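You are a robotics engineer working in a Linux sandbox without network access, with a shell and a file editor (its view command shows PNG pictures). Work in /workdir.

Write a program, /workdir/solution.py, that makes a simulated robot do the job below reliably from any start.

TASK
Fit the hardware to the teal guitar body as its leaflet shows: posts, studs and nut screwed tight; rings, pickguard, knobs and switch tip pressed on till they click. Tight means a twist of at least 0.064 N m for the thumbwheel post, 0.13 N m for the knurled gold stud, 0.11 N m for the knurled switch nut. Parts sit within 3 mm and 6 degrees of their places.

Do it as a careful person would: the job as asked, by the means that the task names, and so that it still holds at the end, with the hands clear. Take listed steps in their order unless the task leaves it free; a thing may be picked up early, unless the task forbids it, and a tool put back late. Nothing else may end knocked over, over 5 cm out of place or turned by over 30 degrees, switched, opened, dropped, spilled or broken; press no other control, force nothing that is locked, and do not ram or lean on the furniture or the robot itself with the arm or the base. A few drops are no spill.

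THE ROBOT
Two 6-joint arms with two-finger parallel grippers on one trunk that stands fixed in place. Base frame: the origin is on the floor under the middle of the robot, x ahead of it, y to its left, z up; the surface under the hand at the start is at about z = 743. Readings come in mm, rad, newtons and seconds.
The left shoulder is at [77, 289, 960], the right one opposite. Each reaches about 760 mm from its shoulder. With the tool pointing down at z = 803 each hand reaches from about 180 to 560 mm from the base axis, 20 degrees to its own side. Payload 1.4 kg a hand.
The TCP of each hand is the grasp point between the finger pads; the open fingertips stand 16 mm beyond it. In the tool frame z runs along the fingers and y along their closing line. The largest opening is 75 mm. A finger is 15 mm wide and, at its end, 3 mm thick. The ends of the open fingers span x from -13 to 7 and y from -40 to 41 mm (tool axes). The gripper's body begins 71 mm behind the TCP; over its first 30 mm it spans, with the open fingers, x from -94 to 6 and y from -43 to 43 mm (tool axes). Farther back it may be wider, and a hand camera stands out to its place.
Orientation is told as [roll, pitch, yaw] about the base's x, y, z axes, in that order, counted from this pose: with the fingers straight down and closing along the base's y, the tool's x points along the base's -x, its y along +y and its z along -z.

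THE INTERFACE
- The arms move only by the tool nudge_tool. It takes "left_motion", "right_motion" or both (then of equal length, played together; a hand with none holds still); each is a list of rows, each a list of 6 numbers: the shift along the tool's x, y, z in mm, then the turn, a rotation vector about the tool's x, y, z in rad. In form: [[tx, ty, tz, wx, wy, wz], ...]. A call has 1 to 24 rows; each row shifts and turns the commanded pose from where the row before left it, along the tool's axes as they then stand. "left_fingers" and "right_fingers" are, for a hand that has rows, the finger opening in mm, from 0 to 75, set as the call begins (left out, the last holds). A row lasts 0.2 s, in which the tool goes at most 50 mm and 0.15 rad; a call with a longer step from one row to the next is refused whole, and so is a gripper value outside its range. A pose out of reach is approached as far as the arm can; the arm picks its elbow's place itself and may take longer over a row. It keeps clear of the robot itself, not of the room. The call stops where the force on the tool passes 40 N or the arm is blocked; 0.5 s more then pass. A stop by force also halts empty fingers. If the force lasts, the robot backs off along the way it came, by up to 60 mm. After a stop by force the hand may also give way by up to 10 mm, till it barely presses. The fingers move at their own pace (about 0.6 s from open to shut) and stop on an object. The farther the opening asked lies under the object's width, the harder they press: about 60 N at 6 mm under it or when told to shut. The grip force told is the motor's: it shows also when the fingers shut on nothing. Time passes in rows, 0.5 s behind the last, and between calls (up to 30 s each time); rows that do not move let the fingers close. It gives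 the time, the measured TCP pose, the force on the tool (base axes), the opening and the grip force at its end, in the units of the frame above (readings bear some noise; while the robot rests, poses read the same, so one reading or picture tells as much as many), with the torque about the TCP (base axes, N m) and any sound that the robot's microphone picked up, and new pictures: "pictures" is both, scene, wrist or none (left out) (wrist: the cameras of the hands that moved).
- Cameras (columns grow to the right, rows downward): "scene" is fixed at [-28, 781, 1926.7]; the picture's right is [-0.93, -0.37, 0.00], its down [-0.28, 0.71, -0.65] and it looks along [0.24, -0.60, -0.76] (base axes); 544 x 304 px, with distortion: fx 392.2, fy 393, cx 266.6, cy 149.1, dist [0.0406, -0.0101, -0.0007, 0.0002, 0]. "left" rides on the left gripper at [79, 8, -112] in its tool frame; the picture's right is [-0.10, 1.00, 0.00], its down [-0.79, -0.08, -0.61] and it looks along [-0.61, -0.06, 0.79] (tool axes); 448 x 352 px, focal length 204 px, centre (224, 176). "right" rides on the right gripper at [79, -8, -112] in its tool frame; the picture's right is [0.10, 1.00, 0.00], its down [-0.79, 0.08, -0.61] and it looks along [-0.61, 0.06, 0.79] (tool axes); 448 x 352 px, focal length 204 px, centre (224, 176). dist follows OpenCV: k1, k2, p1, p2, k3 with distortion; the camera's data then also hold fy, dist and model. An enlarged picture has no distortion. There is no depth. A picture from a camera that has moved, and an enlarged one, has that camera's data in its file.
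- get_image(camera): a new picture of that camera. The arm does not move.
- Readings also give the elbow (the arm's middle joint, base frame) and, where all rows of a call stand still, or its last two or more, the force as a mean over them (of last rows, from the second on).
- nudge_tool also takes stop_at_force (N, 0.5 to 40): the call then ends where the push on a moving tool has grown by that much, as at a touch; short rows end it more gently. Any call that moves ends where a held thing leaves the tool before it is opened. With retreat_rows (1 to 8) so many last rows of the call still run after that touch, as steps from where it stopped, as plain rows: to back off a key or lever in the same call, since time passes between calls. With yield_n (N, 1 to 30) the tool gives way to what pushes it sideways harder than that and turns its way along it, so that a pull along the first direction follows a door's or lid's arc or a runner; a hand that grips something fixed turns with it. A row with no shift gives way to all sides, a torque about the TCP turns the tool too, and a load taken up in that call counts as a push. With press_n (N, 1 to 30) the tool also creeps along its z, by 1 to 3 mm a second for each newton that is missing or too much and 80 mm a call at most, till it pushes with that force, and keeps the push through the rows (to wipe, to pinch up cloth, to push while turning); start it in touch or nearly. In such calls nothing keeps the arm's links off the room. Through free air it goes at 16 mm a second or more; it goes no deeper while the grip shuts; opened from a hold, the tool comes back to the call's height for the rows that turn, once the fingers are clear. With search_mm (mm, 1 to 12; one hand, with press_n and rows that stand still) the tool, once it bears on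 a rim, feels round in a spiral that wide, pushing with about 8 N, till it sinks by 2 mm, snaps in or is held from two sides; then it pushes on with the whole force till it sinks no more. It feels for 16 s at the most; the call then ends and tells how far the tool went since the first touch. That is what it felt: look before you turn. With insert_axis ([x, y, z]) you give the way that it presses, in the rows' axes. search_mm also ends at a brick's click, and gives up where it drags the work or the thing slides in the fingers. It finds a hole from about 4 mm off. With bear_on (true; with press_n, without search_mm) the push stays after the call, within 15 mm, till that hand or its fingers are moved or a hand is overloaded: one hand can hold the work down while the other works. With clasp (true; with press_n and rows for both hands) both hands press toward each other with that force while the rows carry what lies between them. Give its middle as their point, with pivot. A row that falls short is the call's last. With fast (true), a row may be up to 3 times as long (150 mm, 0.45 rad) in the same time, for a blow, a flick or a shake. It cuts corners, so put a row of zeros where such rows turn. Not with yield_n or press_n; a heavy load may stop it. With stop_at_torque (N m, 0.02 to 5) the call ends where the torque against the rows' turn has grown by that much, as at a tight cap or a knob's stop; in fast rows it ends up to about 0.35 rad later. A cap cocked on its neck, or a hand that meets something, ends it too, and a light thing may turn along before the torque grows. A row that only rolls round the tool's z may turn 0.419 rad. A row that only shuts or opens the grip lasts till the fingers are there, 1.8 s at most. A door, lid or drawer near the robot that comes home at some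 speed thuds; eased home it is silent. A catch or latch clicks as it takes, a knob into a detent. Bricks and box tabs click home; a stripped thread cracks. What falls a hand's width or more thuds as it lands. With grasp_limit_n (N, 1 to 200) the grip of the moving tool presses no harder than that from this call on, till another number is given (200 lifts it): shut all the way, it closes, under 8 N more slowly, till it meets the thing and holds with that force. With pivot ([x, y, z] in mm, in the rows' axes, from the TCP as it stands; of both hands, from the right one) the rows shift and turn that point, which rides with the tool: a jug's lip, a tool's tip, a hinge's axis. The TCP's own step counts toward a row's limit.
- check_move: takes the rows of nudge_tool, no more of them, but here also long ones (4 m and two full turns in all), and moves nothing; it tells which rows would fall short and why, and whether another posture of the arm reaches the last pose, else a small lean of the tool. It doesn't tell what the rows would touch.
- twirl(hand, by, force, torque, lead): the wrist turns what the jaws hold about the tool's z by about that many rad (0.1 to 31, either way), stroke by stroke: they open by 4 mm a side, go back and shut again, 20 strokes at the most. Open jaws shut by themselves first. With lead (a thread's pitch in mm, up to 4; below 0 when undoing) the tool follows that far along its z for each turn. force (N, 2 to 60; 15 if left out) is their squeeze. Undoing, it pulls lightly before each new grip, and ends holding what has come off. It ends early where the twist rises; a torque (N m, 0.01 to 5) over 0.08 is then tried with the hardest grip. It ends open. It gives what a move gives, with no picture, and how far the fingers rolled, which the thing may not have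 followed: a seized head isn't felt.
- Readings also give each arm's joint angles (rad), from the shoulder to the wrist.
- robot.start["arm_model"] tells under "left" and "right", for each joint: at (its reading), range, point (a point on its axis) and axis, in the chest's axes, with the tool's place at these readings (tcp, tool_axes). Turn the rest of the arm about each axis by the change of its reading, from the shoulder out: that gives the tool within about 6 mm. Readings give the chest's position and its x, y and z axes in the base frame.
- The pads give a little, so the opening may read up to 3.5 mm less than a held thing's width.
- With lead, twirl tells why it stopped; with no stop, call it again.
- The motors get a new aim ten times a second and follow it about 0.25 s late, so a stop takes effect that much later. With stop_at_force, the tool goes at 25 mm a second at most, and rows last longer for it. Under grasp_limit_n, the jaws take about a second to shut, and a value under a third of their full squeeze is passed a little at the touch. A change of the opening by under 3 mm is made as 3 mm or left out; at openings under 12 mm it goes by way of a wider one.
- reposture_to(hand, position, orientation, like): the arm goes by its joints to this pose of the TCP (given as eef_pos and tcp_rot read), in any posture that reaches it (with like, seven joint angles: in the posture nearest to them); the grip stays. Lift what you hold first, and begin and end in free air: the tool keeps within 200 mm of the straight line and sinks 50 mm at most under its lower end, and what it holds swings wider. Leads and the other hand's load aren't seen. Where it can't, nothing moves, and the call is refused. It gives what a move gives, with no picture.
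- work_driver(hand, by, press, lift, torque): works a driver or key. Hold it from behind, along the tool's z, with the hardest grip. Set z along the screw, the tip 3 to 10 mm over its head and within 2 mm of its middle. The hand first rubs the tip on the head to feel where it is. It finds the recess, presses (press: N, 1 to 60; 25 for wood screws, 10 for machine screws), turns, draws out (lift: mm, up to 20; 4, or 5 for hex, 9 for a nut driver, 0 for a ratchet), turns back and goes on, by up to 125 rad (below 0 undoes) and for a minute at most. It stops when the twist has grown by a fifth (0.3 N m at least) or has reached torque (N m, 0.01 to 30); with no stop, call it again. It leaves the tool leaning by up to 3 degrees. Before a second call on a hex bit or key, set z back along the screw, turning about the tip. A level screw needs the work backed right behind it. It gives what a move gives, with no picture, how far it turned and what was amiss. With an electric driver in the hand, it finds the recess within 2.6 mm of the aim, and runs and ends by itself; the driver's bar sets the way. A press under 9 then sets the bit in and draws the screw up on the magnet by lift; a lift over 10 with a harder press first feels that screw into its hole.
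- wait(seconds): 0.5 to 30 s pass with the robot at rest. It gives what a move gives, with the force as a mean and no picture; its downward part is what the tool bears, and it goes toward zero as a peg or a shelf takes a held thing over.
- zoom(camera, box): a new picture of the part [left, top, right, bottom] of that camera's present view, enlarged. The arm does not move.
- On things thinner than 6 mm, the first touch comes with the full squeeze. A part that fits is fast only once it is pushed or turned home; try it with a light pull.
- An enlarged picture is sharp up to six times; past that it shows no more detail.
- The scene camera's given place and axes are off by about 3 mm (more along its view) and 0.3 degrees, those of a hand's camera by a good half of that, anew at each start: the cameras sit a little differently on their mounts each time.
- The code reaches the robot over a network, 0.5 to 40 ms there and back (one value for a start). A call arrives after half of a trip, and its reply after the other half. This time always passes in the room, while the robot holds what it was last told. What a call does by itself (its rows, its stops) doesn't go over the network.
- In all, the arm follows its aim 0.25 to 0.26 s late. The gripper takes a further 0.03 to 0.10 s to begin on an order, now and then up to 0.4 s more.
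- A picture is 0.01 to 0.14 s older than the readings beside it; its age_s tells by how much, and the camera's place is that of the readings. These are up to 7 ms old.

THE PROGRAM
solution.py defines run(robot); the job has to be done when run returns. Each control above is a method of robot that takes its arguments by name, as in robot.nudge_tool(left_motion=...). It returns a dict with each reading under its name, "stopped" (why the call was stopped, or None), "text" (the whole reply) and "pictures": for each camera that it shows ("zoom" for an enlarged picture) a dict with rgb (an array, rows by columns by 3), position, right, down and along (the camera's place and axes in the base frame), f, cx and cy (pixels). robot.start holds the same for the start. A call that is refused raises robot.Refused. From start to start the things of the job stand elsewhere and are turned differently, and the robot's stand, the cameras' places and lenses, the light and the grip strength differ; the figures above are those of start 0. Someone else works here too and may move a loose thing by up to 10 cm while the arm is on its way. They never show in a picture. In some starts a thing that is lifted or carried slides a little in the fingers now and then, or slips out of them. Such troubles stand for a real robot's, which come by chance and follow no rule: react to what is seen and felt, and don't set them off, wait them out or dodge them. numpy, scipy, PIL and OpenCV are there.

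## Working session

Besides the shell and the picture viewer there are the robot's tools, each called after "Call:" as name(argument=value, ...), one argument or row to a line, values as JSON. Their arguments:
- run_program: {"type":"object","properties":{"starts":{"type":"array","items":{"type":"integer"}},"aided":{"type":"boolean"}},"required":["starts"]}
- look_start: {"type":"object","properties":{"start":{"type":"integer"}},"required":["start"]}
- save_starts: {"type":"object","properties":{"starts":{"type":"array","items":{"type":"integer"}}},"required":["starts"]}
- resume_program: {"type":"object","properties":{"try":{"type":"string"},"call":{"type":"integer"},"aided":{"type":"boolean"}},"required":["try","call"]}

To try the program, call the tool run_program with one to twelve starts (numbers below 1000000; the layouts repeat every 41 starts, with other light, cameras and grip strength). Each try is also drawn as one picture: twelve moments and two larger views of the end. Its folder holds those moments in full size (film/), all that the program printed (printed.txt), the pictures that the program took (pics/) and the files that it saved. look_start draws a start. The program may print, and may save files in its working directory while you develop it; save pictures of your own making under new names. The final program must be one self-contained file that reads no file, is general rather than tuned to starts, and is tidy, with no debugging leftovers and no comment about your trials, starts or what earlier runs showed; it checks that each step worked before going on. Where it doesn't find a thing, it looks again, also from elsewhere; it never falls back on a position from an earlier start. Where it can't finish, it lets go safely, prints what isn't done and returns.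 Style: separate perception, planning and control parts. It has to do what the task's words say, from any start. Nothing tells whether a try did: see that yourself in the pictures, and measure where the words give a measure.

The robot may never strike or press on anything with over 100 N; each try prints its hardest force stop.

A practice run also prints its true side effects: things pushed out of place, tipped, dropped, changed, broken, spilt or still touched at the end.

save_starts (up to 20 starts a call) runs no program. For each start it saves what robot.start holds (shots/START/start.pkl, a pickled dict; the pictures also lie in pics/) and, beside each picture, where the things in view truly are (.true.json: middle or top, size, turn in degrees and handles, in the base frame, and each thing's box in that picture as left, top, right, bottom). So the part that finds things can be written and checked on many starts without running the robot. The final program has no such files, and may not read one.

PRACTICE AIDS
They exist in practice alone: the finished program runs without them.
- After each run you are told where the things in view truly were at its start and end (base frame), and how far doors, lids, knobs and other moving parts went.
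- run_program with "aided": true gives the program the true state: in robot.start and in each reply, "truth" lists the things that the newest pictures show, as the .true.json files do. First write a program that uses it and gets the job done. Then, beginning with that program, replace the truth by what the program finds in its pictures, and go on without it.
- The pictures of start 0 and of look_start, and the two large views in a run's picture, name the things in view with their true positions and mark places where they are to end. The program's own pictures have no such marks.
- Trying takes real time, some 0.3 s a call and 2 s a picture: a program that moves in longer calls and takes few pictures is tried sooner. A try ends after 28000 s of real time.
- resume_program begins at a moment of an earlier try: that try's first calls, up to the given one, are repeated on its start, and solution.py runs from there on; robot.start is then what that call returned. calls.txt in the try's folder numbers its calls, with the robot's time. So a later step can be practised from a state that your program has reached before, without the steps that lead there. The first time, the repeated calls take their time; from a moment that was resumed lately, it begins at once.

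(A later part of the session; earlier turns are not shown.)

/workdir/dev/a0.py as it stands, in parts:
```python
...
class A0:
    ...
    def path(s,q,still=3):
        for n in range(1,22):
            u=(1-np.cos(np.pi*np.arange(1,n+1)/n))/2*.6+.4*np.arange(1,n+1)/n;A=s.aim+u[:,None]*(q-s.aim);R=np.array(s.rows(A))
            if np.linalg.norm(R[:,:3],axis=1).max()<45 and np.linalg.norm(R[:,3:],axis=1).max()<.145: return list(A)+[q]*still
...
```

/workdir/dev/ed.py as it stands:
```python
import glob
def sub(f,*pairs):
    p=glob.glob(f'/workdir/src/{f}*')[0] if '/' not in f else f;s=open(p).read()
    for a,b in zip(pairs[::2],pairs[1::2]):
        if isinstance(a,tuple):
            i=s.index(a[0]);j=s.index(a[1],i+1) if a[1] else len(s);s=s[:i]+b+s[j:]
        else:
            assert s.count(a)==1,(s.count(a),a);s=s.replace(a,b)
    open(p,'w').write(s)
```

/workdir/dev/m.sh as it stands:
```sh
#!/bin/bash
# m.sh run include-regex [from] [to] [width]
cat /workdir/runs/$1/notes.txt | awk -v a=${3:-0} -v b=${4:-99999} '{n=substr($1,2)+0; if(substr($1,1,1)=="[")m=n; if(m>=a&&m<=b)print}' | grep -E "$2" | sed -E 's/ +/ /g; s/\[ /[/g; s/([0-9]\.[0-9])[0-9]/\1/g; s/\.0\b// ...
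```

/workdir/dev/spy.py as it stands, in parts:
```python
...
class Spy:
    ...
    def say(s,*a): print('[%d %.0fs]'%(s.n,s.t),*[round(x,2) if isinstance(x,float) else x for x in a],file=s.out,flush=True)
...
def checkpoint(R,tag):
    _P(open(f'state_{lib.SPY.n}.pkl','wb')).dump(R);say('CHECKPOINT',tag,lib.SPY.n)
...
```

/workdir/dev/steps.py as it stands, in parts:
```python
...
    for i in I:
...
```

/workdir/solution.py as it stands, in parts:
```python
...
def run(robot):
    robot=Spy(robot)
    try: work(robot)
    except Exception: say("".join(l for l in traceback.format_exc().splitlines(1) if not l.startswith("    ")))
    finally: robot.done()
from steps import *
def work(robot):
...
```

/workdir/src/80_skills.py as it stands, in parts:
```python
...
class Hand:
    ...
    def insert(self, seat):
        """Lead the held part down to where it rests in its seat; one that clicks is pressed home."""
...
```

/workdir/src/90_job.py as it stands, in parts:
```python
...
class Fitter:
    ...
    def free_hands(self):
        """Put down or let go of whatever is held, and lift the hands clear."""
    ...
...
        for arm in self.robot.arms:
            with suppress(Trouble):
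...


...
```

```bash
                    arm.glide(within_reach(arm, arm.tool, 40), 8)

    def recover(self, part):
        self.free_hands()
        with suppress(Trouble):
            self.surveyor.look_at_body()
            self.surveyor.check_on(self.in_hand if self.in_hand.seat is None else part)

    def stand_clear(self):
        self.free_hands()
        for arm in self.robot.arms:
            with suppress(Trouble):
                self.robot.park(arm)


def run(robot):
    fitter = Fitter(robot)
    try:
        fitter.work()
        print("All the hardware is fitted.")
    except Trouble as trouble:
        print(f"Stopping: {trouble}.")
        print("Not done:", ", ".join(kind.name for kind, _ in STEPS[fitter.done:]))
    fitter.stand_clear()
EOF
cat > e.py <<'EOF'
from ed import sub
sub('60',"    def as_read(",'''    @property
    def clicked(self):
        return any("snap" in sound or "click" in sound for sound in self.sounds)

    @property
    def empty(self):
        return self.opening < 0.6 * self.width - 1.6

    def as_read(''')
sub('45',"arm.opening < 0.6 * arm.width - 1.6","arm.empty")
sub('80','''        if not 0.6 * width - 1.6 < self.arm.opening < width + 4:
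''','''        self.arm.width = width
        if self.arm.empty or self.arm.opening > width + 4:
''','''        arm.held, arm.width = self.part, width
        arm.grip = inverse(arm.tool) @ self.part.pose
''','''        arm.held, arm.grip = self.part, inverse(arm.tool) @ self.part.pose
''',"arm.width, arm.grip = width, inverse(arm.tool) @ part.pose","arm.grip = inverse(arm.tool) @ part.pose")
sub('40',"        self.kind, self.pose, self.seat = kind, pose, None\n","        self.kind, self.pose, self.seat = kind, pose, None\n        self.fast = False    # clicked on or in its thread: not to be pulled at\n")
sub('50',"def within_reach",'''def spare_place(bench, arm):
    """Where an arm can best put down the part that it holds: upright if that can be, else as it is held."""
    part, relief = arm.held, bench.relief(arm.held)
    held = arm.tool @ arm.grip
    corners = apply(held, part.kind.shape.corners)
    as_held = [shift(spot - np.r_[corners.mean(0)[:2], corners[:, 2].min()]) @ held for spot in bench.free_spots(part)]
    poses = resting_poses(bench, part) + as_held
    if not poses:
        raise Trouble(f"there is no room to put the {part.kind.name} down")
    costs = [pose_costs(arm, look_alikes(part.kind, pose) @ inverse(arm.grip), arm.width + 2 * PICK_GAP, relief).min()
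             + length(origin(pose) - origin(held)) / 400 + 5 * lean(pose) for pose in poses]
    return poses[np.argmin(costs)]


def within_reach''',
"(s.first - s.last) * (1 - s.tilt) * (1.1 if s.arm is arms[0] else 1))","(s.first - s.last) * (1 - 0.7 * s.tilt) * (1.15 if s.arm.tool[2, 3] < BODY_LEVEL + 120 else 1))")
sub('70',"    def look_for(",'''    def check_on(self, part):
        """See whether a part is still where it was; if it is not, look for it."""
        if part.pose is not None:
            with suppress(Trouble):
                return sight_part(self.face(part.middle, 230), self.robot.bench, part, 18, least=0.7)
        self.look_for(part)

    def look_for(''')
sub('45',"def sight_part(arm, bench, part, reach):","def sight_part(arm, bench, part, reach, least=0.45):","(0.5 if far else 0.4)","least")
sub('90',"        self.done = 0\n","        self.done, self.in_hand = 0, None\n","        kind, bench = part.kind, self.bench\n","        kind, bench, self.in_hand = part.kind, self.bench, part\n",
"self.recover(part)","self.recover()","def recover(self, part)","def recover(self)","self.in_hand if self.in_hand.seat is None else part","self.in_hand")
EOF
python e.py
cat > steps.py <<'EOF'
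from spy import *
def steps(F,I):
    for i in I:
        kind,seat=STEPS[i];say('=====',i,kind.name)
        try: F.do_step(kind,seat)
        except Trouble as e: say('FAILED',e)
        checkpoint(F,'done %d'%i)
def begin(robot):
    F=Fitter(robot);F.surveyor.calibrate();F.surveyor.look_over();checkpoint(F,'surveyed');say('missing',[p.kind.name for p in F.bench.missing]);return F
ST=int(os.getcwd().split('start')[-1]) if 'start' in os.getcwd() else None
EOF
sed -i 's/except Trouble as e: print(st,k.name/except Trouble as e: print(st,e,k.name/; s/try: next_move(b,arms,part,b.body@seat)/try:\n                if next_move(b,arms,part,b.body@seat) is None: best_drag(b,a,part);lib.say=s0;say(st,round(length(v)),*L[-1])\n                elif L[0][5]>11: lib.say=s0;say(st,round(length(v)),*L[0][:14])/; s/if k.torque and st==0/if 0/' d54.py; time python d54.py
```

```text
0 681 plan pickup ring n 493 total 14.14 pick 5.74 put 2.97 right tilt 0.79 0.79
3 562 plan tailpiece n 379 total 12.44 pick 4.17 put 3.48 left tilt -0.26 -0.26
3 637 plan pickup ring n 481 total 15.86 pick 6.43 put 4.66 right tilt 0.61 0.61
4 722 drag amber knob 9.99 [-59.56 -28.43   0.  ] tilt 1.02 side -0.85 [-26.46   5.38   9.57]
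5 602 plan tailpiece n 397 total 14.66 pick 5.04 put 4.7 left tilt 0.61 0.61
6 585 plan pickup ring n 493 total 13.38 pick 4.25 put 3.93 right tilt 0.44 0.44
8 708 plan tailpiece n 307 total 17.8 pick 7.06 put 5.68 left tilt 0.79 0.79
9 557 plan bridge n 391 total 12.32 pick 4.45 put 3.04 left tilt -0.17 -0.17
9 the hands have no way to move the pickup ring pickup ring 731 82
10 594 plan pickup ring n 439 total 14.0 pick 4.44 put 4.26 right tilt 0.52 0.52
11 575 plan pickup ring n 463 total 13.18 pick 4.05 put 3.93 right tilt 0.44 0.44
13 625 plan cream humbucker n 475 total 14.39 pick 4.94 put 4.45 right tilt 0.7 0.7
14 683 plan pickup ring n 457 total 19.39 pick 7.87 put 6.21 right tilt 0.87 0.87
16 684 drag bridge -2.99 [-65.66   6.7    0.  ] tilt 0.84 side 0.74 [19.31 -9.74  5.61]
17 666 plan pickup ring n 409 total 17.31 pick 6.83 put 5.12 right tilt 0.7 0.7
18 695 plan pickup ring n 439 total 14.0 pick 6.14 put 3.05 right tilt 0.87 0.87
19 716 plan tailpiece n 361 total 27.64 pick 11.51 put 10.89 left tilt 0.96 0.96
19 683 drag pickup ring -3.12 [-59.82  27.88   0.  ] tilt 0.72 side -0.66 [-2.46 16.28  2.09]
19 643 plan switch plate n 131 total 11.96 pick 4.56 put 2.99 right tilt 0.86 0.86
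real	1m44.919s
user	1m44.614s
sys	0m0.312s
```

```bash
cd /workdir; python - <<'EOF'
import sys; sys.path.insert(0,'dev')
from ed import sub
sub('/workdir/dev/steps.py',"        checkpoint(F,'done","        except Exception:\n            import traceback;say('CRASH',''.join(l for l in traceback.format_exc().splitlines(1) if not l.startswith('    ')));F.free_hands()\n        checkpoint(F,'done")
EOF
cat dev/head.txt - > solution.py <<'EOF'
from steps import *
def work(robot):
    F=begin(robot);steps(F,{4:[2,3,15,16],16:[5,17,18,19],3:[0,1,9,10,11],2:[9,17,18],9:[12,9,10,11],11:[0,1,18,19],19:[2,4,9,10,11]}[ST]);F.stand_clear()
EOF
```

```text
(no output)
```

Call:
run_program(
  starts=[2,3,4,9,11,16,19],
  aided=true,
)

```text
start 2: the program ran to its end; ended at 706 s after 660 calls; force stops 0; side effects: none; picture: runs/024_start2/film.png
truly, at the start (base frame, mm): cream humbucker middle [243.0, -538.0, 751.0], turned 46.0 degrees; silver humbucker middle [257.0, -460.0, 751.0], turned 84.0 degrees; black humbucker middle [214.0, -632.0, 751.0], turned -169.0 degrees; saddle bridge middle [487.0, 80.0, 746.0], turned -60.0 degrees; gold tailpiece middle [349.0, 303.0, 747.0], turned -37.0 degrees; round switch plate middle [394.0, -560.0, 746.0], turned -158.0 degrees; thumbwheel post middle [247.0, 211.0, 755.0], turned -153.0 degrees; thumbwheel post middle [450.0, 198.0, 755.0], turned -109.0 degrees; knurled gold stud middle [628.0, 120.0, 753.0], turned 104.0 degrees; knurled gold stud middle [234.0, 164.0, 753.0], turned 67.0 degrees; pickup ring middle [607.0, -468.0, 744.0], turned -55.0 degrees; pickup ring middle [380.0, -548.0, 744.0], turned -119.0 degrees; pickup ring middle [377.0, -662.0, 744.0], turned 84.0 degrees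; cream pickguard middle [486.0, -515.0, 755.0], turned -90.0 degrees; amber volume knob middle [532.0, 302.0, 748.0], turned 174.0 degrees; amber volume knob middle [469.0, 142.0, 748.0], turned -126.0 degrees
truly, at the end (base frame, mm): cream humbucker middle [243.0, -538.0, 751.0], turned 46.0 degrees; silver humbucker middle [257.0, -460.0, 751.0], turned 84.0 degrees; black humbucker middle [214.0, -632.0, 751.0], turned -169.0 degrees; saddle bridge middle [487.0, 80.0, 746.0], turned -60.0 degrees; gold tailpiece middle [349.0, 303.0, 747.0], turned -37.0 degrees; round switch plate middle [394.0, -560.0, 746.0], turned -158.0 degrees; thumbwheel post middle [333.0, -124.0, 792.0], turned 158.0 degrees; thumbwheel post middle [407.0, -124.0, 791.0], turned -136.0 degrees; knurled gold stud middle [628.0, 120.0, 753.0], turned 104.0 degrees; knurled gold stud middle [234.0, 164.0, 753.0], turned 67.0 degrees; pickup ring middle [607.0, -468.0, 744.0], turned -55.0 degrees; pickup ring middle [380.0, -548.0, 744.0], turned -119.0 degrees; pickup ring middle [377.0, -662.0, 744.0], turned 84.0 degrees; cream pickguard middle [486.0, -515.0, 755.0], turned -90.0 degrees; amber volume knob middle [532.0, 302.0, 748.0], turned 174.0 degrees; amber volume knob middle [469.0, 142.0, 748.0], turned -126.0 degrees
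4 -0.1  -0.39 -0.05 -0.42 29.73] F [ 1.42  1.08 -0.01] open 75.0
Trying again: the hands have no room to turn the thumbwheel post.
TROUBLE the hands have no room to turn the thumbwheel post [('fit_part', 79), ('screw', 213), ('best_sweep', 330)]
body again 0.86 [ 1.92  0.77 -0.56 -0.74 -0.98  0.08]
  part 18 sup 0.81 hue 1.0 merit 0.81 moved [ 1.09 -0.34  0.52] lean 0.01 foot 37.24
  part 20 sup 0.83 hue 1.0 merit 0.83 moved [-0.62 -0.1   0.26] lean 0.01 foot 37.5
  body sup 0.86 moved [-0.27  1.75  1.57] [ 0.78 -0.59 -0.05] sd [0.03 0.02 0.07]
 at [ 0.31 -0.01  0.18 -0.78 -0.6  29.7 ] F [-2.14 -1.34 -0.71] open 75.0
sweep right 0 4.18
  part 18 sup 0.86 hue 0.11 merit 0.53 moved [-0.36  0.95 -0.7 ] lean 0.01 foot 36.8
  part 20 sup 0.86 hue 0.03 merit 0.49 moved [-0.04 -0.01 -0.06] lean 0.01 foot 36.74
  body sup 0.86 moved [-0.22  0.79 -0.03] [0.43 0.02 0.07] sd [0.04 0.02 0.07]
 at [ 0.16 -0.19 -0.55 -0.1  -0.42 28.95] F [ 1.31  0.92 -0.14] open 75.0
Trying again: the hands have no room to turn the thumbwheel post.
TROUBLE the hands have no room to turn the thumbwheel post [('fit_part', 79), ('screw', 213), ('best_sweep', 330)]
body again 0.86 [ 3.49  1.4  -0.28 -0.59 -1.15  0.01]
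  part 18 sup 0.84 hue 1.0 merit 0.84 moved [ 1.57 -0.65  1.01] lean 0.01 foot 37.75
  part 20 sup 0.83 hue 1.0 merit 0.83 moved [-0.88 -0.37 -0.47] lean 0.01 foot 37.28
  body sup 0.87 moved [-0.93  2.7   0.89] [ 0.78 -0.57 -0.08] sd [0.03 0.02 0.07]
 at [ 0.33 -0.    0.18 -0.76 -0.61 29.02] F [-2.44 -1.23 -0.53] open 75.0
sweep right 0 4.18
  part 18 sup 0.83 hue 0.04 merit 0.48 moved [-0.45  0.75 -0.44] lean 0.01 foot 36.84
  part 20 sup 0.83 hue 0.03 merit 0.47 moved [-0.04  0.01 -0.12] lean 0.01 foot 36.73
  body sup 0.86 moved [-0.29  0.56  0.15] [ 0.38 -0.05  0.05] sd [0.04 0.02 0.07]
 at [ 0.14 -0.21 -0.52 -0.15 -0.36 28.87] F [ 1.37  0.77 -0.2 ] open 75.0
Trying again: the hands have no room to turn the thumbwheel post.
TROUBLE the hands have no room to turn the thumbwheel post [('fit_part', 79), ('screw', 213), ('best_sweep', 330)]
body again 0.86 [ 2.2   0.64 -0.46 -0.76 -0.91 -0.  ]
  part 18 sup 0.82 hue 1.0 merit 0.82 moved [ 0.98 -0.21  0.6 ] lean 0.01 foot 37.33
Stopping: a thumbwheel post could not be fitted.
Not done: thumbwheel post, tailpiece, gold stud, gold stud, bridge, black humbucker, silver humbucker, cream humbucker, pickup ring, pickup ring, pickup ring, pickguard, black knob, black knob, amber knob, amber knob, switch plate, switch nut, switch tip

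start 3: the program ran to its end; ended at 1567 s after 1613 calls; force stops 0; side effects: none; picture: runs/024_start3/film.png
truly, at the start (base frame, mm): cream humbucker middle [367.0, -425.0, 751.0], turned -159.0 degrees; silver humbucker middle [328.0, -274.0, 751.0], turned -164.0 degrees; black humbucker middle [352.0, -349.0, 751.0], turned -86.0 degrees; saddle bridge middle [390.0, 349.0, 746.0], turned 168.0 degrees; gold tailpiece middle [621.0, 333.0, 747.0], turned 13.0 degrees; round switch plate middle [514.0, -428.0, 741.0], turned 80.0 degrees; thumbwheel post middle [433.0, 309.0, 755.0], turned 36.0 degrees; thumbwheel post middle [437.0, 369.0, 748.0], turned -149.0 degrees; knurled gold stud middle [743.0, 290.0, 753.0], turned 179.0 degrees; knurled gold stud middle [520.0, 325.0, 753.0], turned -50.0 degrees; pickup ring middle [697.0, -297.0, 744.0], turned 161.0 degrees; pickup ring middle [471.0, -305.0, 744.0], turned 143.0 degrees; pickup ring middle [530.0, -451.0, 746.0], turned -171.0 degrees; cream pickguard middle [580.0, -311.0, 755.0], turned -92.0 degrees; amber volume knob middle [330.0, 303.0, 748.0], turned 110.0 degrees; amber volume knob middle [709.0, 340.0, 748.0], turned -143.0 degrees
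truly, at the end (base frame, mm): cream humbucker middle [367.0, -425.0, 751.0], turned -159.0 degrees; silver humbucker middle [328.0, -274.0, 751.0], turned -164.0 degrees; black humbucker middle [352.0, -349.0, 751.0], turned -86.0 degrees; saddle bridge middle [390.0, 349.0, 746.0], turned 168.0 degrees; gold tailpiece middle [621.0, 333.0, 747.0], turned 13.0 degrees; round switch plate middle [514.0, -428.0, 741.0], turned 80.0 degrees; thumbwheel post middle [419.0, 103.0, 792.0], turned 17.0 degrees; thumbwheel post middle [437.0, 369.0, 748.0], turned -149.0 degrees; knurled gold stud middle [743.0, 290.0, 753.0], turned 179.0 degrees; knurled gold stud middle [520.0, 325.0, 753.0], turned -50.0 degrees; pickup ring middle [697.0, -297.0, 744.0], turned 161.0 degrees; pickup ring middle [471.0, -305.0, 744.0], turned 143.0 degrees; pickup ring middle [530.0, -451.0, 746.0], turned -171.0 degrees; cream pickguard middle [580.0, -311.0, 755.0], turned -92.0 degrees; amber volume knob middle [330.0, 303.0, 748.0], turned 110.0 degrees; amber volume knob middle [709.0, 340.0, 748.0], turned -143.0 degrees
0.86  0.06 -0.22  0.31  0.12] 0.69
  part 5 sup 0.84 hue 0.6 merit 0.49 moved [-0.04  0.16  0.08] lean 0.01 foot 36.77
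 take 0 [-0.15 -0.7   0.14] [0.4 0.7 0. ]
 closed 15.4 17.2 [ 1.75 -0.86  0.25]
  grip sup 0.83 change [ 0.24 -0.06 -0.06  0.1  -0.63 -0.27] y [-0.98  0.12 11.23]
  grip sup 0.9 change [ 1.39  0.67 -0.96  3.05 -5.91 -0.27] y [-1.17  0.1  12.28]
  body sup 0.08 moved [-9.07 -1.09 -5.88] [-0.47  0.18  0.43] sd [0.45 0.19 0.37]
Trying again: the body is not where it was.
TROUBLE the body is not where it was [('fit_part', 68), ('bring', 124), ('look', 111), ('sight_body', 66)]
  grip sup 0.86 change [ 1.5   1.22 -0.49  4.85 -5.89 -0.63] y [-1.16  0.12 12.91]
 down [-29.99 -24.98  -8.45  -4.57   4.06   3.05] [-4.49 45.51  2.17 -0.53 -9.09 -0.04] [ 5.95 12.09  3.3   8.69  5.8   4.14]
  part 10 sup 0.85 hue 0.89 merit 0.85 moved [0.42 0.61 0.08] lean 0.01 foot 36.48
body again 0.91 [-21.06 -48.37   1.46   0.54  -0.39  21.74]
  part 18 sup 0.83 hue 0.6 merit 0.56 moved [0.18 1.45 1.6 ] lean 0.0 foot 38.08
Trying again: a thumbwheel post is nowhere to be seen.
TROUBLE a thumbwheel post is nowhere to be seen [('fit_part', 63), ('look_for', 138)]
body again 0.9 [-0.63  0.2  -0.28  0.33 -0.34  0.  ]
Trying again: a thumbwheel post is nowhere to be seen.
TROUBLE a thumbwheel post is nowhere to be seen [('fit_part', 63), ('look_for', 138)]
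body again 0.9 [ 0.54 -0.13  0.25  0.35 -0.39 -0.06]
Trying again: a thumbwheel post is nowhere to be seen.
TROUBLE a thumbwheel post is nowhere to be seen [('fit_part', 63), ('look_for', 138)]
body again 0.91 [-0.89  0.24 -0.37  0.35 -0.32  0.06]
Trying again: a thumbwheel post is nowhere to be seen.
TROUBLE a thumbwheel post is nowhere to be seen [('fit_part', 63), ('look_for', 138)]
body again 0.9 [ 0.65 -0.01  0.04  0.43 -0.38 -0.03]
Trying again: a thumbwheel post is nowhere to be seen.
TROUBLE a thumbwheel post is nowhere to be seen [('fit_part', 63), ('look_for', 138)]
body again 0.9 [-0.25  0.08  0.04  0.39 -0.33  0.03]
Trying again: a thumbwheel post is nowhere to be seen.
TROUBLE a thumbwheel post is nowhere to be seen [('fit_part', 63), ('look_for', 138)]
body again 0.91 [ 0.27 -0.46  0.16  0.36 -0.39 -0.07]
Stopping: a thumbwheel post could not be fitted.
Not done: thumbwheel post, tailpiece, gold stud, gold stud, bridge, black humbucker, silver humbucker, cream humbucker, pickup ring, pickup ring, pickup ring, pickguard, black knob, black knob, amber knob, amber knob, switch plate, switch nut, switch tip

start 4: the program ran to its end; ended at 3910 s after 4217 calls; force stops 1, the hardest at 40 N; side effects: none; picture: runs/024_start4/film.png
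truly, at the start (base frame, mm): cream humbucker middle [276.0, -596.0, 751.0], turned -176.0 degrees; silver humbucker middle [275.0, -392.0, 751.0], turned 87.0 degrees; black humbucker middle [299.0, -502.0, 751.0], turned -56.0 degrees; saddle bridge middle [320.0, 284.0, 746.0], turned 73.0 degrees; gold tailpiece middle [558.0, 189.0, 747.0], turned 101.0 degrees; round switch plate middle [646.0, -556.0, 741.0], turned 149.0 degrees; thumbwheel post middle [478.0, 159.0, 755.0], turned 27.0 degrees; knurled gold stud middle [392.0, 362.0, 753.0], turned 88.0 degrees; knurled gold stud middle [334.0, 201.0, 753.0], turned 66.0 degrees; pickup ring middle [428.0, -428.0, 744.0], turned -97.0 degrees; pickup ring middle [433.0, -511.0, 744.0], turned -85.0 degrees; pickup ring middle [394.0, -587.0, 744.0], turned 101.0 degrees; cream pickguard middle [545.0, -467.0, 755.0], turned -90.0 degrees; amber volume knob middle [759.0, 118.0, 748.0], turned -143.0 degrees; amber volume knob middle [524.0, 301.0, 748.0], turned -159.0 degrees; black tone knob middle [321.0, 346.0, 748.0], turned 8.0 degrees
truly, at the end (base frame, mm): cream humbucker middle [420.0, -232.0, 784.0], turned 90.0 degrees; silver humbucker middle [420.0, -175.0, 784.0], turned 90.0 degrees; black humbucker middle [420.0, -120.0, 784.0], turned -90.0 degrees; saddle bridge middle [420.0, -73.0, 800.0], turned 90.0 degrees; gold tailpiece middle [420.0, -27.0, 794.0], turned 88.0 degrees; round switch plate middle [646.0, -556.0, 741.0], turned 149.0 degrees; thumbwheel post middle [457.0, -73.0, 791.0], turned 94.0 degrees; thumbwheel post middle [383.0, -74.0, 791.0], turned 67.0 degrees; knurled gold stud middle [379.0, -26.0, 789.0], turned 82.0 degrees; knurled gold stud middle [461.0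, -25.0, 791.0], turned 156.0 degrees; pickup ring middle [420.0, -120.0, 789.0], turned -90.0 degrees; pickup ring middle [420.0, -176.0, 789.0], turned -90.0 degrees; pickup ring middle [420.0, -232.0, 789.0], turned 90.0 degrees; cream pickguard middle [569.0, -460.0, 751.0], turned -89.0 degrees; amber volume knob middle [759.0, 118.0, 748.0], turned -143.0 degrees; amber volume knob middle [524.0, 301.0, 748.0], turned -159.0 degrees
0.91 moved [-1.39 -0.4  -2.03] lean 0.44 foot 7.47
  assigned pickguard 0.99 [ 559.47 -475.59  752.07] 0.45
drag pickguard -0.66 [-30.93  -2.08   0.  ] tilt 0.8 side 0.59 [-32.54  24.35  19.68]
  part 18 sup 1.0 hue 1.0 merit 0.93 moved [0.14 2.02 0.46] lean 0.43 foot 9.79
drag pickguard -0.66 [-30.92  -2.2    0.  ] tilt 0.79 side 0.59 [-32.69  24.68  19.12]
  part 8 sup 1.0 hue 1.0 merit 0.92 moved [-1.27  0.16 -2.53] lean 0.44 foot 7.26
  assigned pickguard 0.77 [ 559.2  -473.13  746.91] 0.32
drag pickguard -0.66 [-30.92  -2.23   0.  ] tilt 0.66 side 0.53 [-33.33  26.32  16.67]
  part 18 sup 0.99 hue 1.0 merit 0.89 moved [1.61 0.19 4.44] lean 0.41 foot 8.63
drag pickguard -1.18 [-29.82   8.48   0.  ] tilt 0.82 side 0.6 [-21.62  27.2   18.9 ]
  part 8 sup 1.0 hue 1.0 merit 0.96 moved [-1.15 -0.03 -1.97] lean 0.42 foot 6.65
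  assigned pickguard 0.99 [ 561.95 -475.85  752.17] 0.43
drag pickguard -0.65 [-30.93  -2.11   0.  ] tilt 0.78 side 0.58 [-32.41  24.82  18.95]
  part 18 sup 0.99 hue 1.0 merit 0.95 moved [-1.3   2.86 -0.1 ] lean 0.42 foot 9.34
drag pickguard -1.18 [-29.81   8.49   0.  ] tilt 0.83 side 0.61 [-21.43  26.83  19.45]
  part 8 sup 1.0 hue 1.0 merit 0.96 moved [-1.7   0.05 -2.35] lean 0.43 foot 6.98
  assigned pickguard 0.99 [ 560.46 -475.33  751.75] 0.44
drag pickguard -0.66 [-30.93  -2.11   0.  ] tilt 0.79 side 0.59 [-32.28  24.46  19.56]
  part 18 sup 1.0 hue 1.0 merit 0.95 moved [-0.78  2.85  0.41] lean 0.44 foot 9.42
drag pickguard -1.18 [-29.82   8.48   0.  ] tilt 0.79 side 0.59 [-21.29  26.53  19.85]
  part 8 sup 1.0 hue 1.0 merit 0.97 moved [-0.84 -0.63 -1.57] lean 0.44 foot 7.85
  assigned pickguard 0.99 [ 558.46 -474.69  751.96] 0.46
drag pickguard -0.67 [-30.93  -2.11   0.  ] tilt 0.81 side 0.61 [-32.12  23.96  20.34]
  part 18 sup 0.99 hue 1.0 merit 0.94 moved [0.61 2.32 0.68] lean 0.45 foot 9.9
drag pickguard -1.19 [-29.82   8.48   0.  ] tilt 0.8 side 0.6 [-21.08  26.12  20.4 ]
  part 8 sup 1.0 hue 1.0 merit 0.97 moved [-1.18 -0.74 -1.95] lean 0.45 foot 7.95
  assigned pickguard 0.99 [ 559.43 -474.6   752.14] 0.47
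Trying again: the pickguard does not get to its place.
TROUBLE the pickguard does not get to its place [('fit_part', 67), ('fetch', 102)]
body again 0.71 [-0.25  0.11  0.48 -0.44 -0.98  0.08]
  part 18 sup 1.0 hue 1.0 merit 1.0 moved [-0.18  0.74 -0.88] lean 0.46 foot 8.52
Stopping: a pickguard could not be fitted.
Not done: pickguard, black knob, black knob, amber knob, amber knob, switch plate, switch nut, switch tip

start 9: the program ran to its end; ended at 366 s after 278 calls; force stops 0; side effects: none; picture: runs/024_start9/film.png
truly, at the start (base frame, mm): cream humbucker middle [362.0, -646.0, 751.0], turned -83.0 degrees; silver humbucker middle [329.0, -469.0, 751.0], turned -108.0 degrees; black humbucker middle [353.0, -570.0, 751.0], turned -110.0 degrees; saddle bridge middle [599.0, 160.0, 746.0], turned -4.0 degrees; gold tailpiece middle [688.0, 92.0, 747.0], turned -112.0 degrees; round switch plate middle [627.0, -584.0, 746.0], turned 147.0 degrees; thumbwheel post middle [683.0, 262.0, 755.0], turned -153.0 degrees; knurled gold stud middle [556.0, 75.0, 753.0], turned 158.0 degrees; knurled gold stud middle [363.0, 75.0, 753.0], turned 13.0 degrees; pickup ring middle [474.0, -487.0, 744.0], turned -81.0 degrees; pickup ring middle [712.0, -631.0, 744.0], turned 145.0 degrees; pickup ring middle [487.0, -611.0, 744.0], turned 82.0 degrees; cream pickguard middle [586.0, -518.0, 755.0], turned -95.0 degrees; amber volume knob middle [583.0, 307.0, 748.0], turned -14.0 degrees; amber volume knob middle [331.0, 186.0, 748.0], turned 46.0 degrees; black tone knob middle [522.0, 336.0, 748.0], turned 6.0 degrees
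truly, at the end (base frame, mm): cream humbucker middle [362.0, -646.0, 751.0], turned -83.0 degrees; silver humbucker middle [329.0, -469.0, 751.0], turned -108.0 degrees; black humbucker middle [353.0, -570.0, 751.0], turned -110.0 degrees; saddle bridge middle [599.0, 160.0, 746.0], turned -4.0 degrees; gold tailpiece middle [688.0, 92.0, 747.0], turned -112.0 degrees; round switch plate middle [627.0, -584.0, 746.0], turned 147.0 degrees; thumbwheel post middle [507.0, -124.0, 792.0], turned -102.0 degrees; thumbwheel post middle [683.0, 262.0, 755.0], turned -153.0 degrees; knurled gold stud middle [556.0, 75.0, 753.0], turned 158.0 degrees; knurled gold stud middle [363.0, 75.0, 753.0], turned 13.0 degrees; pickup ring middle [474.0, -487.0, 744.0], turned -81.0 degrees; pickup ring middle [712.0, -631.0, 744.0], turned 145.0 degrees; pickup ring middle [487.0, -611.0, 744.0], turned 82.0 degrees; cream pickguard middle [586.0, -518.0, 755.0], turned -95.0 degrees; amber volume knob middle [583.0, 307.0, 748.0], turned -14.0 degrees; amber volume knob middle [331.0, 186.0, 748.0], turned 46.0 degrees
9]
 at [ 0.1  -0.39 -0.52 -0.14  0.11 57.01] F [ 0.94  0.38 -0.37] open 75.0
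Trying again: the hands have no room to turn the thumbwheel post.
TROUBLE the hands have no room to turn the thumbwheel post [('fit_part', 79), ('screw', 213), ('best_sweep', 330)]
body again 0.86 [ 1.78  0.84 -2.43 -1.67 -0.22 -0.24]
  part 18 sup 0.82 hue 1.0 merit 0.82 moved [2.88 0.72 0.91] lean 0.0 foot 36.79
  part 20 sup 0.86 hue 1.0 merit 0.86 moved [1.6  0.63 0.06] lean 0.0 foot 36.85
  body sup 0.92 moved [3.04 3.36 2.67] [-0.03 -0.16  0.11] sd [0.04 0.02 0.08]
 at [ 0.15 -0.16  0.27 -0.13  0.11 56.99] F [0.55 0.55 0.14] open 75.0
sweep right 0 4.09
  part 18 sup 0.8 hue 0.3 merit 0.58 moved [-4.5  -1.04 -1.19] lean 0.01 foot 35.66
  part 20 sup 0.89 hue 0.23 merit 0.61 moved [ 0.13 -0.04  0.2 ] lean 0.02 foot 35.86
  body sup 0.92 moved [-4.22 -1.09 -0.38] [-0.07 -0.15  0.2 ] sd [0.05 0.03 0.09]
 at [ 0.14 -0.3  -0.34 -0.11  0.14 57.31] F [2.62 1.13 0.04] open 75.0
Trying again: the hands have no room to turn the thumbwheel post.
TROUBLE the hands have no room to turn the thumbwheel post [('fit_part', 79), ('screw', 213), ('best_sweep', 330)]
body again 0.85 [ 1.6   0.42 -2.62 -1.7  -0.15 -0.26]
  part 18 sup 0.83 hue 1.0 merit 0.83 moved [2.72 0.41 0.92] lean 0.0 foot 36.77
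  part 20 sup 0.84 hue 1.0 merit 0.84 moved [1.9  0.69 0.28] lean 0.0 foot 37.06
  body sup 0.92 moved [3.67 2.9  3.11] [-0.03 -0.16  0.04] sd [0.04 0.02 0.08]
 at [ 0.15 -0.19  0.34 -0.14  0.11 57.88] F [-5.05 -2.4  -1.15] open 75.0
sweep right 0 4.09
  part 18 sup 0.81 hue 0.22 merit 0.54 moved [-4.73 -1.24 -1.24] lean 0.01 foot 35.82
  part 20 sup 0.89 hue 0.07 merit 0.53 moved [ 0.03 -0.04  0.06] lean 0.02 foot 35.88
  body sup 0.91 moved [-4.54 -1.32 -0.41] [-0.1  -0.14  0.2 ] sd [0.05 0.03 0.09]
 at [ 0.12 -0.36 -0.43 -0.08  0.16 57.78] F [ 3.61  1.4  -0.08] open 75.0
Trying again: the hands have no room to turn the thumbwheel post.
TROUBLE the hands have no room to turn the thumbwheel post [('fit_part', 79), ('screw', 213), ('best_sweep', 330)]
body again 0.86 [ 2.01  0.57 -2.63 -1.63 -0.15 -0.28]
  part 18 sup 0.85 hue 1.0 merit 0.85 moved [2.03 0.85 0.19] lean 0.0 foot 36.06
Stopping: a thumbwheel post could not be fitted.
Not done: thumbwheel post, thumbwheel post, tailpiece, gold stud, gold stud, bridge, black humbucker, silver humbucker, cream humbucker, pickup ring, pickup ring, pickup ring, pickguard, black knob, black knob, amber knob, amber knob, switch plate, switch nut, switch tip

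start 11: the program ran to its end; ended at 568 s after 341 calls; force stops 0; side effects: none; picture: runs/024_start11/film.png
truly, at the start (base frame, mm): cream humbucker middle [258.0, -636.0, 751.0], turned 51.0 degrees; silver humbucker middle [199.0, -441.0, 751.0], turned -91.0 degrees; black humbucker middle [273.0, -501.0, 751.0], turned -96.0 degrees; saddle bridge middle [364.0, 275.0, 746.0], turned 75.0 degrees; gold tailpiece middle [638.0, 145.0, 747.0], turned 107.0 degrees; round switch plate middle [203.0, -500.0, 741.0], turned 174.0 degrees; thumbwheel post middle [438.0, 155.0, 748.0], turned -95.0 degrees; thumbwheel post middle [227.0, 173.0, 755.0], turned 80.0 degrees; knurled gold stud middle [276.0, 300.0, 753.0], turned 101.0 degrees; knurled gold stud middle [328.0, 93.0, 753.0], turned -149.0 degrees; pickup ring middle [374.0, -485.0, 744.0], turned -96.0 degrees; pickup ring middle [388.0, -596.0, 744.0], turned -25.0 degrees; pickup ring middle [605.0, -484.0, 744.0], turned -4.0 degrees; cream pickguard middle [492.0, -516.0, 755.0], turned -84.0 degrees; amber volume knob middle [489.0, 200.0, 748.0], turned -179.0 degrees; amber volume knob middle [241.0, 258.0, 748.0], turned -95.0 degrees
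truly, at the end (base frame, mm): cream humbucker middle [258.0, -636.0, 751.0], turned 51.0 degrees; silver humbucker middle [199.0, -441.0, 751.0], turned -91.0 degrees; black humbucker middle [273.0, -501.0, 751.0], turned -96.0 degrees; saddle bridge middle [364.0, 275.0, 746.0], turned 75.0 degrees; gold tailpiece middle [638.0, 145.0, 747.0], turned 107.0 degrees; round switch plate middle [203.0, -500.0, 741.0], turned 174.0 degrees; thumbwheel post middle [407.0, -124.0, 791.0], turned 41.0 degrees; thumbwheel post middle [227.0, 173.0, 755.0], turned 80.0 degrees; knurled gold stud middle [276.0, 300.0, 753.0], turned 101.0 degrees; knurled gold stud middle [328.0, 93.0, 753.0], turned -149.0 degrees; pickup ring middle [374.0, -485.0, 744.0], turned -96.0 degrees; pickup ring middle [388.0, -596.0, 744.0], turned -25.0 degrees; pickup ring middle [605.0, -484.0, 744.0], turned -4.0 degrees; cream pickguard middle [492.0, -516.0, 755.0], turned -84.0 degrees; amber volume knob middle [489.0, 200.0, 748.0], turned -179.0 degrees; amber volume knob middle [241.0, 258.0, 748.0], turned -95.0 degrees
77.76 758.43] to 0 [ 335.73 -119.88  777.66] mins [0.   0.04] [0.12 0.  ]
Trying again: the right arm: right hand out of reach, approached as far as the arm can.
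TROUBLE the right arm: right hand out of reach, approached as far as the arm can [('fit_part', 67), ('fetch', 97), ('take', 54), ('straddle', 38), ('glide', 204), ('follow', 166), ('play', 147)]
body again 0.86 [-0.34  0.05 -0.21 -0.91 -0.74  0.01]
  part 18 sup 0.86 hue 1.0 merit 0.86 moved [ 1.73 -1.22 -3.98] lean 0.01 foot -0.86
plan thumbwheel post n 1 total 0.04 pick 0.04 put 0.0 right tilt 0.0 -0.0 from [225.44 176.54 754.45] to 0 [ 335.76 -119.55  777.45] mins [0.   0.04] [0.12 0.  ]
  part 18 sup 0.78 hue 0.99 merit 0.78 moved [-1.51  1.03  3.94] lean 0.01 foot 3.08
plan thumbwheel post n 1 total 0.12 pick 0.0 put 0.12 left tilt -0.0 -0.0 from [223.93 177.57 758.38] to 0 [ 335.76 -119.55  777.45] mins [0.   0.08] [0.12 0.  ]
Trying again: the left arm: left hand out of reach, approached as far as the arm can.
TROUBLE the left arm: left hand out of reach, approached as far as the arm can [('fit_part', 67), ('fetch', 91), ('approach', 111), ('approach', 30), ('travel', 19), ('move', 32), ('follow', 166), ('play', 147)]
body again 0.85 [ 1.26 -0.15  0.46 -0.86 -0.88 -0.03]
  part 18 sup 0.87 hue 1.0 merit 0.87 moved [ 1.53 -1.39 -4.06] lean 0.01 foot -0.98
plan thumbwheel post n 1 total 0.03 pick 0.03 put 0.0 right tilt 0.0 -0.0 from [225.47 176.19 754.33] to 0 [ 335.67 -120.79  777.92] mins [0.   0.03] [0.12 0.  ]
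  part 18 sup 0.75 hue 0.99 merit 0.75 moved [-1.42  2.12  4.62] lean 0.01 foot 3.64
plan thumbwheel post n 1 total 0.13 pick 0.08 put 0.05 right tilt -0.08 -0.08 from [224.05 178.31 758.95] to 0 [ 335.67 -120.79  777.92] mins [0.   0.08] [0.12 0.  ]
Trying again: the right arm: right hand out of reach, approached as far as the arm can.
TROUBLE the right arm: right hand out of reach, approached as far as the arm can [('fit_part', 67), ('fetch', 91), ('approach', 111), ('approach', 30), ('travel', 19), ('move', 32), ('follow', 166), ('play', 147)]
body again 0.85 [-0.5   0.2  -0.42 -0.86 -0.83  0.02]
  part 18 sup 0.86 hue 1.0 merit 0.86 moved [ 1.41 -1.86 -4.29] lean 0.01 foot -0.65
Stopping: a thumbwheel post could not be fitted.
Not done: thumbwheel post, tailpiece, gold stud, gold stud, bridge, black humbucker, silver humbucker, cream humbucker, pickup ring, pickup ring, pickup ring, pickguard, black knob, black knob, amber knob, amber knob, switch plate, switch nut, switch tip

start 16: the program ran to its end; ended at 1952 s after 1933 calls; force stops 0; side effects: none; picture: runs/024_start16/film.png
truly, at the start (base frame, mm): cream humbucker middle [436.0, -504.0, 751.0], turned -176.0 degrees; silver humbucker middle [273.0, -388.0, 751.0], turned -159.0 degrees; black humbucker middle [275.0, -497.0, 751.0], turned 168.0 degrees; saddle bridge middle [742.0, 247.0, 746.0], turned -29.0 degrees; gold tailpiece middle [562.0, 290.0, 747.0], turned 0.0 degrees; round switch plate middle [684.0, -297.0, 741.0], turned 106.0 degrees; thumbwheel post middle [265.0, 436.0, 755.0], turned 176.0 degrees; thumbwheel post middle [378.0, 384.0, 755.0], turned -40.0 degrees; knurled gold stud middle [502.0, 221.0, 753.0], turned 144.0 degrees; knurled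 gold stud middle [615.0, 262.0, 753.0], turned -28.0 degrees; pickup ring middle [411.0, -313.0, 744.0], turned -88.0 degrees; pickup ring middle [384.0, -393.0, 744.0], turned 65.0 degrees; pickup ring middle [646.0, -443.0, 744.0], turned -79.0 degrees; cream pickguard middle [539.0, -398.0, 755.0], turned -87.0 degrees; amber volume knob middle [508.0, 357.0, 748.0], turned -130.0 degrees; amber volume knob middle [320.0, 403.0, 748.0], turned -131.0 degrees
truly, at the end (base frame, mm): cream humbucker middle [420.0, -132.0, 784.0], turned 90.0 degrees; silver humbucker middle [420.0, -76.0, 784.0], turned -90.0 degrees; black humbucker middle [420.0, -20.0, 784.0], turned 90.0 degrees; saddle bridge middle [421.0, 27.0, 800.0], turned 90.0 degrees; gold tailpiece middle [419.0, 65.0, 794.0], turned -80.0 degrees; round switch plate middle [684.0, -297.0, 741.0], turned 106.0 degrees; thumbwheel post middle [383.0, 26.0, 791.0], turned -152.0 degrees; thumbwheel post middle [457.0, 26.0, 791.0], turned -82.0 degrees; knurled gold stud middle [461.0, 74.0, 791.0], turned -112.0 degrees; knurled gold stud middle [379.0, 74.0, 788.0], turned -139.0 degrees; pickup ring middle [420.0, -20.0, 789.0], turned -90.0 degrees; pickup ring middle [420.0, -76.0, 789.0], turned 90.0 degrees; pickup ring middle [420.0, -132.0, 789.0], turned -90.0 degrees; cream pickguard middle [522.0, -421.0, 747.0], turned -6.0 degrees; amber volume knob middle [508.0, 357.0, 748.0], turned -130.0 degrees; amber volume knob middle [320.0, 403.0, 748.0], turned -131.0 degrees
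 inf 3.53] [1.55 0.92]
drag pickguard inf [-30.11   7.39   0.  ] tilt 0.39 side -0.33 [-29.99  -0.04   1.12]
Trying again: the hands have no way to move the pickguard.
TROUBLE the hands have no way to move the pickguard [('fit_part', 67), ('fetch', 93), ('draw_nearer', 91), ('best_drag', 195)]
body again 0.75 [-0.58  0.19  0.76  0.75  0.61  0.05]
  part 18 sup 0.99 hue 1.0 merit 0.99 moved [-0.21  0.65 -0.48] lean 0.19 foot 6.96
plan pickguard n 61 total inf pick inf put inf left tilt 3.13 3.14 from [ 533.44 -412.05  749.07] to 0 [355.59 -99.49 792.64] mins [ inf 3.55] [1.55 0.78]
drag pickguard inf [-30.12   7.35   0.  ] tilt 0.39 side -0.33 [-29.99  -0.04   1.12]
Trying again: the hands have no way to move the pickguard.
TROUBLE the hands have no way to move the pickguard [('fit_part', 67), ('fetch', 93), ('draw_nearer', 91), ('best_drag', 195)]
body again 0.74 [0.45 0.01 0.04 0.76 0.55 0.02]
  part 18 sup 0.99 hue 1.0 merit 0.99 moved [ 0.25 -0.82  0.1 ] lean 0.19 foot 7.06
plan pickguard n 61 total inf pick inf put inf left tilt 3.13 3.14 from [ 533.68 -412.87  749.17] to 0 [355.63 -99.96 792.69] mins [ inf 3.54] [1.55 0.92]
drag pickguard 9.45 [-27.79 -13.74   0.  ] tilt 1.02 side 0.47 [ 0.47 19.34  0.93]
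  part 18 sup 0.98 hue 1.0 merit 0.98 moved [-2.88  2.69  0.16] lean 0.2 foot 7.23
drag pickguard 9.6 [-27.73 -13.87   0.  ] tilt 1.02 side 0.47 [ 2.78 21.29  0.89]
  part 8 sup 0.54 hue 0.6 merit 0.48 moved [-1.43  0.11 -6.78] lean 0.18 foot 0.42
  assigned pickguard 0.99 [ 532.87 -415.14  745.1 ] 0.01
drag pickguard inf [-30.06   7.59   0.  ] tilt 0.29 side -0.29 [-30.01   0.01   0.22]
Trying again: the hands have no way to move the pickguard.
TROUBLE the hands have no way to move the pickguard [('fit_part', 67), ('fetch', 93), ('draw_nearer', 91), ('best_drag', 195)]
body again 0.75 [ 0.74 -0.55 -0.63  0.59  0.5  -0.1 ]
  part 18 sup 0.99 hue 1.0 merit 0.99 moved [1.06 1.07 0.9 ] lean 0.02 foot 3.68
drag pickguard inf [-30.08   7.51   0.  ] tilt 0.3 side -0.29 [-30.     0.02   0.12]
Trying again: the hands have no way to move the pickguard.
TROUBLE the hands have no way to move the pickguard [('fit_part', 67), ('fetch', 93), ('draw_nearer', 91), ('best_drag', 195)]
body again 0.69 [-0.55  0.33 -0.19 -0.66 -0.7   0.01]
  part 18 sup 0.99 hue 1.0 merit 0.99 moved [-0.36  0.27 -0.16] lean 0.02 foot 3.52
Stopping: a pickguard could not be fitted.
Not done: pickguard, black knob, black knob, amber knob, amber knob, switch plate, switch nut, switch tip

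start 19: the program ran to its end; ended at 2504 s after 2590 calls; force stops 0; side effects: none; picture: runs/024_start19/film.png
truly, at the start (base frame, mm): cream humbucker middle [296.0, -617.0, 751.0], turned -31.0 degrees; silver humbucker middle [293.0, -471.0, 751.0], turned -96.0 degrees; black humbucker middle [271.0, -536.0, 751.0], turned -99.0 degrees; saddle bridge middle [552.0, 164.0, 746.0], turned 1.0 degrees; gold tailpiece middle [736.0, 65.0, 747.0], turned 124.0 degrees; round switch plate middle [598.0, -653.0, 741.0], turned -162.0 degrees; thumbwheel post middle [383.0, 236.0, 755.0], turned -75.0 degrees; thumbwheel post middle [458.0, 296.0, 755.0], turned -22.0 degrees; knurled gold stud middle [499.0, 160.0, 753.0], turned -88.0 degrees; knurled gold stud middle [551.0, 274.0, 753.0], turned 72.0 degrees; pickup ring middle [685.0, -575.0, 744.0], turned 120.0 degrees; pickup ring middle [405.0, -502.0, 744.0], turned -135.0 degrees; pickup ring middle [431.0, -628.0, 744.0], turned -114.0 degrees; cream pickguard middle [536.0, -515.0, 755.0], turned -90.0 degrees; amber volume knob middle [690.0, 170.0, 748.0], turned -23.0 degrees; amber volume knob middle [319.0, 312.0, 748.0], turned 108.0 degrees
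truly, at the end (base frame, mm): cream humbucker middle [296.0, -617.0, 751.0], turned -31.0 degrees; silver humbucker middle [293.0, -471.0, 751.0], turned -96.0 degrees; black humbucker middle [271.0, -536.0, 751.0], turned -99.0 degrees; saddle bridge middle [552.0, 164.0, 746.0], turned 1.0 degrees; gold tailpiece middle [419.0, -75.0, 792.0], turned -90.0 degrees; round switch plate middle [598.0, -653.0, 741.0], turned -162.0 degrees; thumbwheel post middle [456.0, -122.0, 791.0], turned -94.0 degrees; thumbwheel post middle [382.0, -123.0, 791.0], turned 173.0 degrees; knurled gold stud middle [378.0, -75.0, 788.0], turned -84.0 degrees; knurled gold stud middle [460.0, -74.0, 788.0], turned 108.0 degrees; pickup ring middle [685.0, -575.0, 744.0], turned 120.0 degrees; pickup ring middle [405.0, -502.0, 744.0], turned -135.0 degrees; pickup ring middle [431.0, -628.0, 744.0], turned -114.0 degrees; cream pickguard middle [536.0, -515.0, 755.0], turned -90.0 degrees; amber volume knob middle [690.0, 170.0, 748.0], turned -23.0 degrees; amber volume knob middle [319.0, 312.0, 748.0], turned 108.0 degrees
rying again: the hands have no room to turn the gold stud.
TROUBLE the hands have no room to turn the gold stud [('fit_part', 79), ('screw', 233), ('best_sweep', 330)]
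body again 0.81 [-1.44  0.64 -0.01 -1.57 -0.45  0.07]
  part 18 sup 0.79 hue 0.83 merit 0.74 moved [-0.91  3.34 -0.72] lean 0.06 foot 32.75
  part 20 sup 0.76 hue 0.84 merit 0.71 moved [-0.39  0.05  0.57] lean 0.09 foot 33.35
  body sup 0.85 moved [-0.59  1.16  1.98] [ 0.64 -0.45  0.09] sd [0.04 0.03 0.08]
 at [ -1.44  -0.79  -2.89  -0.66   6.18 119.04] F [-1.74 -2.35 -0.3 ] open 75.1
Trying again: the hands have no room to turn the gold stud.
TROUBLE the hands have no room to turn the gold stud [('fit_part', 76), ('best_sweep', 330)]
body again 0.82 [ 1.63  0.7  -0.56 -1.75 -0.93 -0.17]
  part 18 sup 0.78 hue 0.81 merit 0.78 moved [ 0.53 -0.1  -0.94] lean 0.08 foot 32.4
  part 20 sup 0.78 hue 0.84 merit 0.78 moved [0.14 0.4  0.49] lean 0.08 foot 32.9
  body sup 0.85 moved [-0.58  1.92  1.86] [ 0.72 -0.51  0.09] sd [0.04 0.03 0.08]
 at [ -1.32  -0.53  -3.31  -0.82   5.59 119.08] F [0.65 0.89 0.78] open 75.1
Trying again: the gold stud is not seated.
TROUBLE the gold stud is not seated [('fit_part', 82)]
body again 0.82 [ 1.48  1.32 -0.16 -1.7  -0.96 -0.  ]
  part 18 sup 0.71 hue 0.77 merit 0.7 moved [-0.39 -0.12  0.05] lean 0.08 foot 32.94
Trying again: a gold stud is nowhere to be seen.
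TROUBLE a gold stud is nowhere to be seen [('fit_part', 63), ('look_for', 138)]
body again 0.82 [ 0.5  -1.27  0.88 -0.44 -0.95 -0.08]
Trying again: a gold stud is nowhere to be seen.
TROUBLE a gold stud is nowhere to be seen [('fit_part', 63), ('look_for', 138)]
body again 0.82 [-0.51  0.61  0.61 -0.29 -0.92 -0.  ]
Trying again: a gold stud is nowhere to be seen.
TROUBLE a gold stud is nowhere to be seen [('fit_part', 63), ('look_for', 138)]
body again 0.82 [-0.54 -0.21 -0.36 -0.29 -0.84 -0.01]
Trying again: a gold stud is nowhere to be seen.
TROUBLE a gold stud is nowhere to be seen [('fit_part', 63), ('look_for', 138)]
body again 0.82 [ 0.32 -0.05 -0.29 -0.37 -0.9   0.03]
Trying again: a gold stud is nowhere to be seen.
TROUBLE a gold stud is nowhere to be seen [('fit_part', 63), ('look_for', 138)]
body again 0.82 [ 0.53 -0.13  0.33 -0.32 -0.95 -0.01]
Stopping: a gold stud could not be fitted.
Not done: gold stud, bridge, black humbucker, silver humbucker, cream humbucker, pickup ring, pickup ring, pickup ring, pickguard, black knob, black knob, amber knob, amber knob, switch plate, switch nut, switch tip
```

```bash
cd /workdir/dev; for s in 2 3 4 9 11 16 19; do echo "--- $s"; bash m.sh 024_start$s "=====|TROUBLE|FAILED|CRASH|File|Error|MISSED|missing|real|sweep|\] drag" 0 9999 190; done
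```

```text
--- 2
--- 3
--- 4
--- 9
--- 11
--- 16
--- 19cat: /workdir/runs/024_start2/notes.txt: No such file or directory
cat: /workdir/runs/024_start3/notes.txt: No such file or directory
cat: /workdir/runs/024_start4/notes.txt: No such file or directory
cat: /workdir/runs/024_start9/notes.txt: No such file or directory
cat: /workdir/runs/024_start11/notes.txt: No such file or directory
cat: /workdir/runs/024_start16/notes.txt: No such file or directory
cat: /workdir/runs/024_start19/notes.txt: No such file or directory
```

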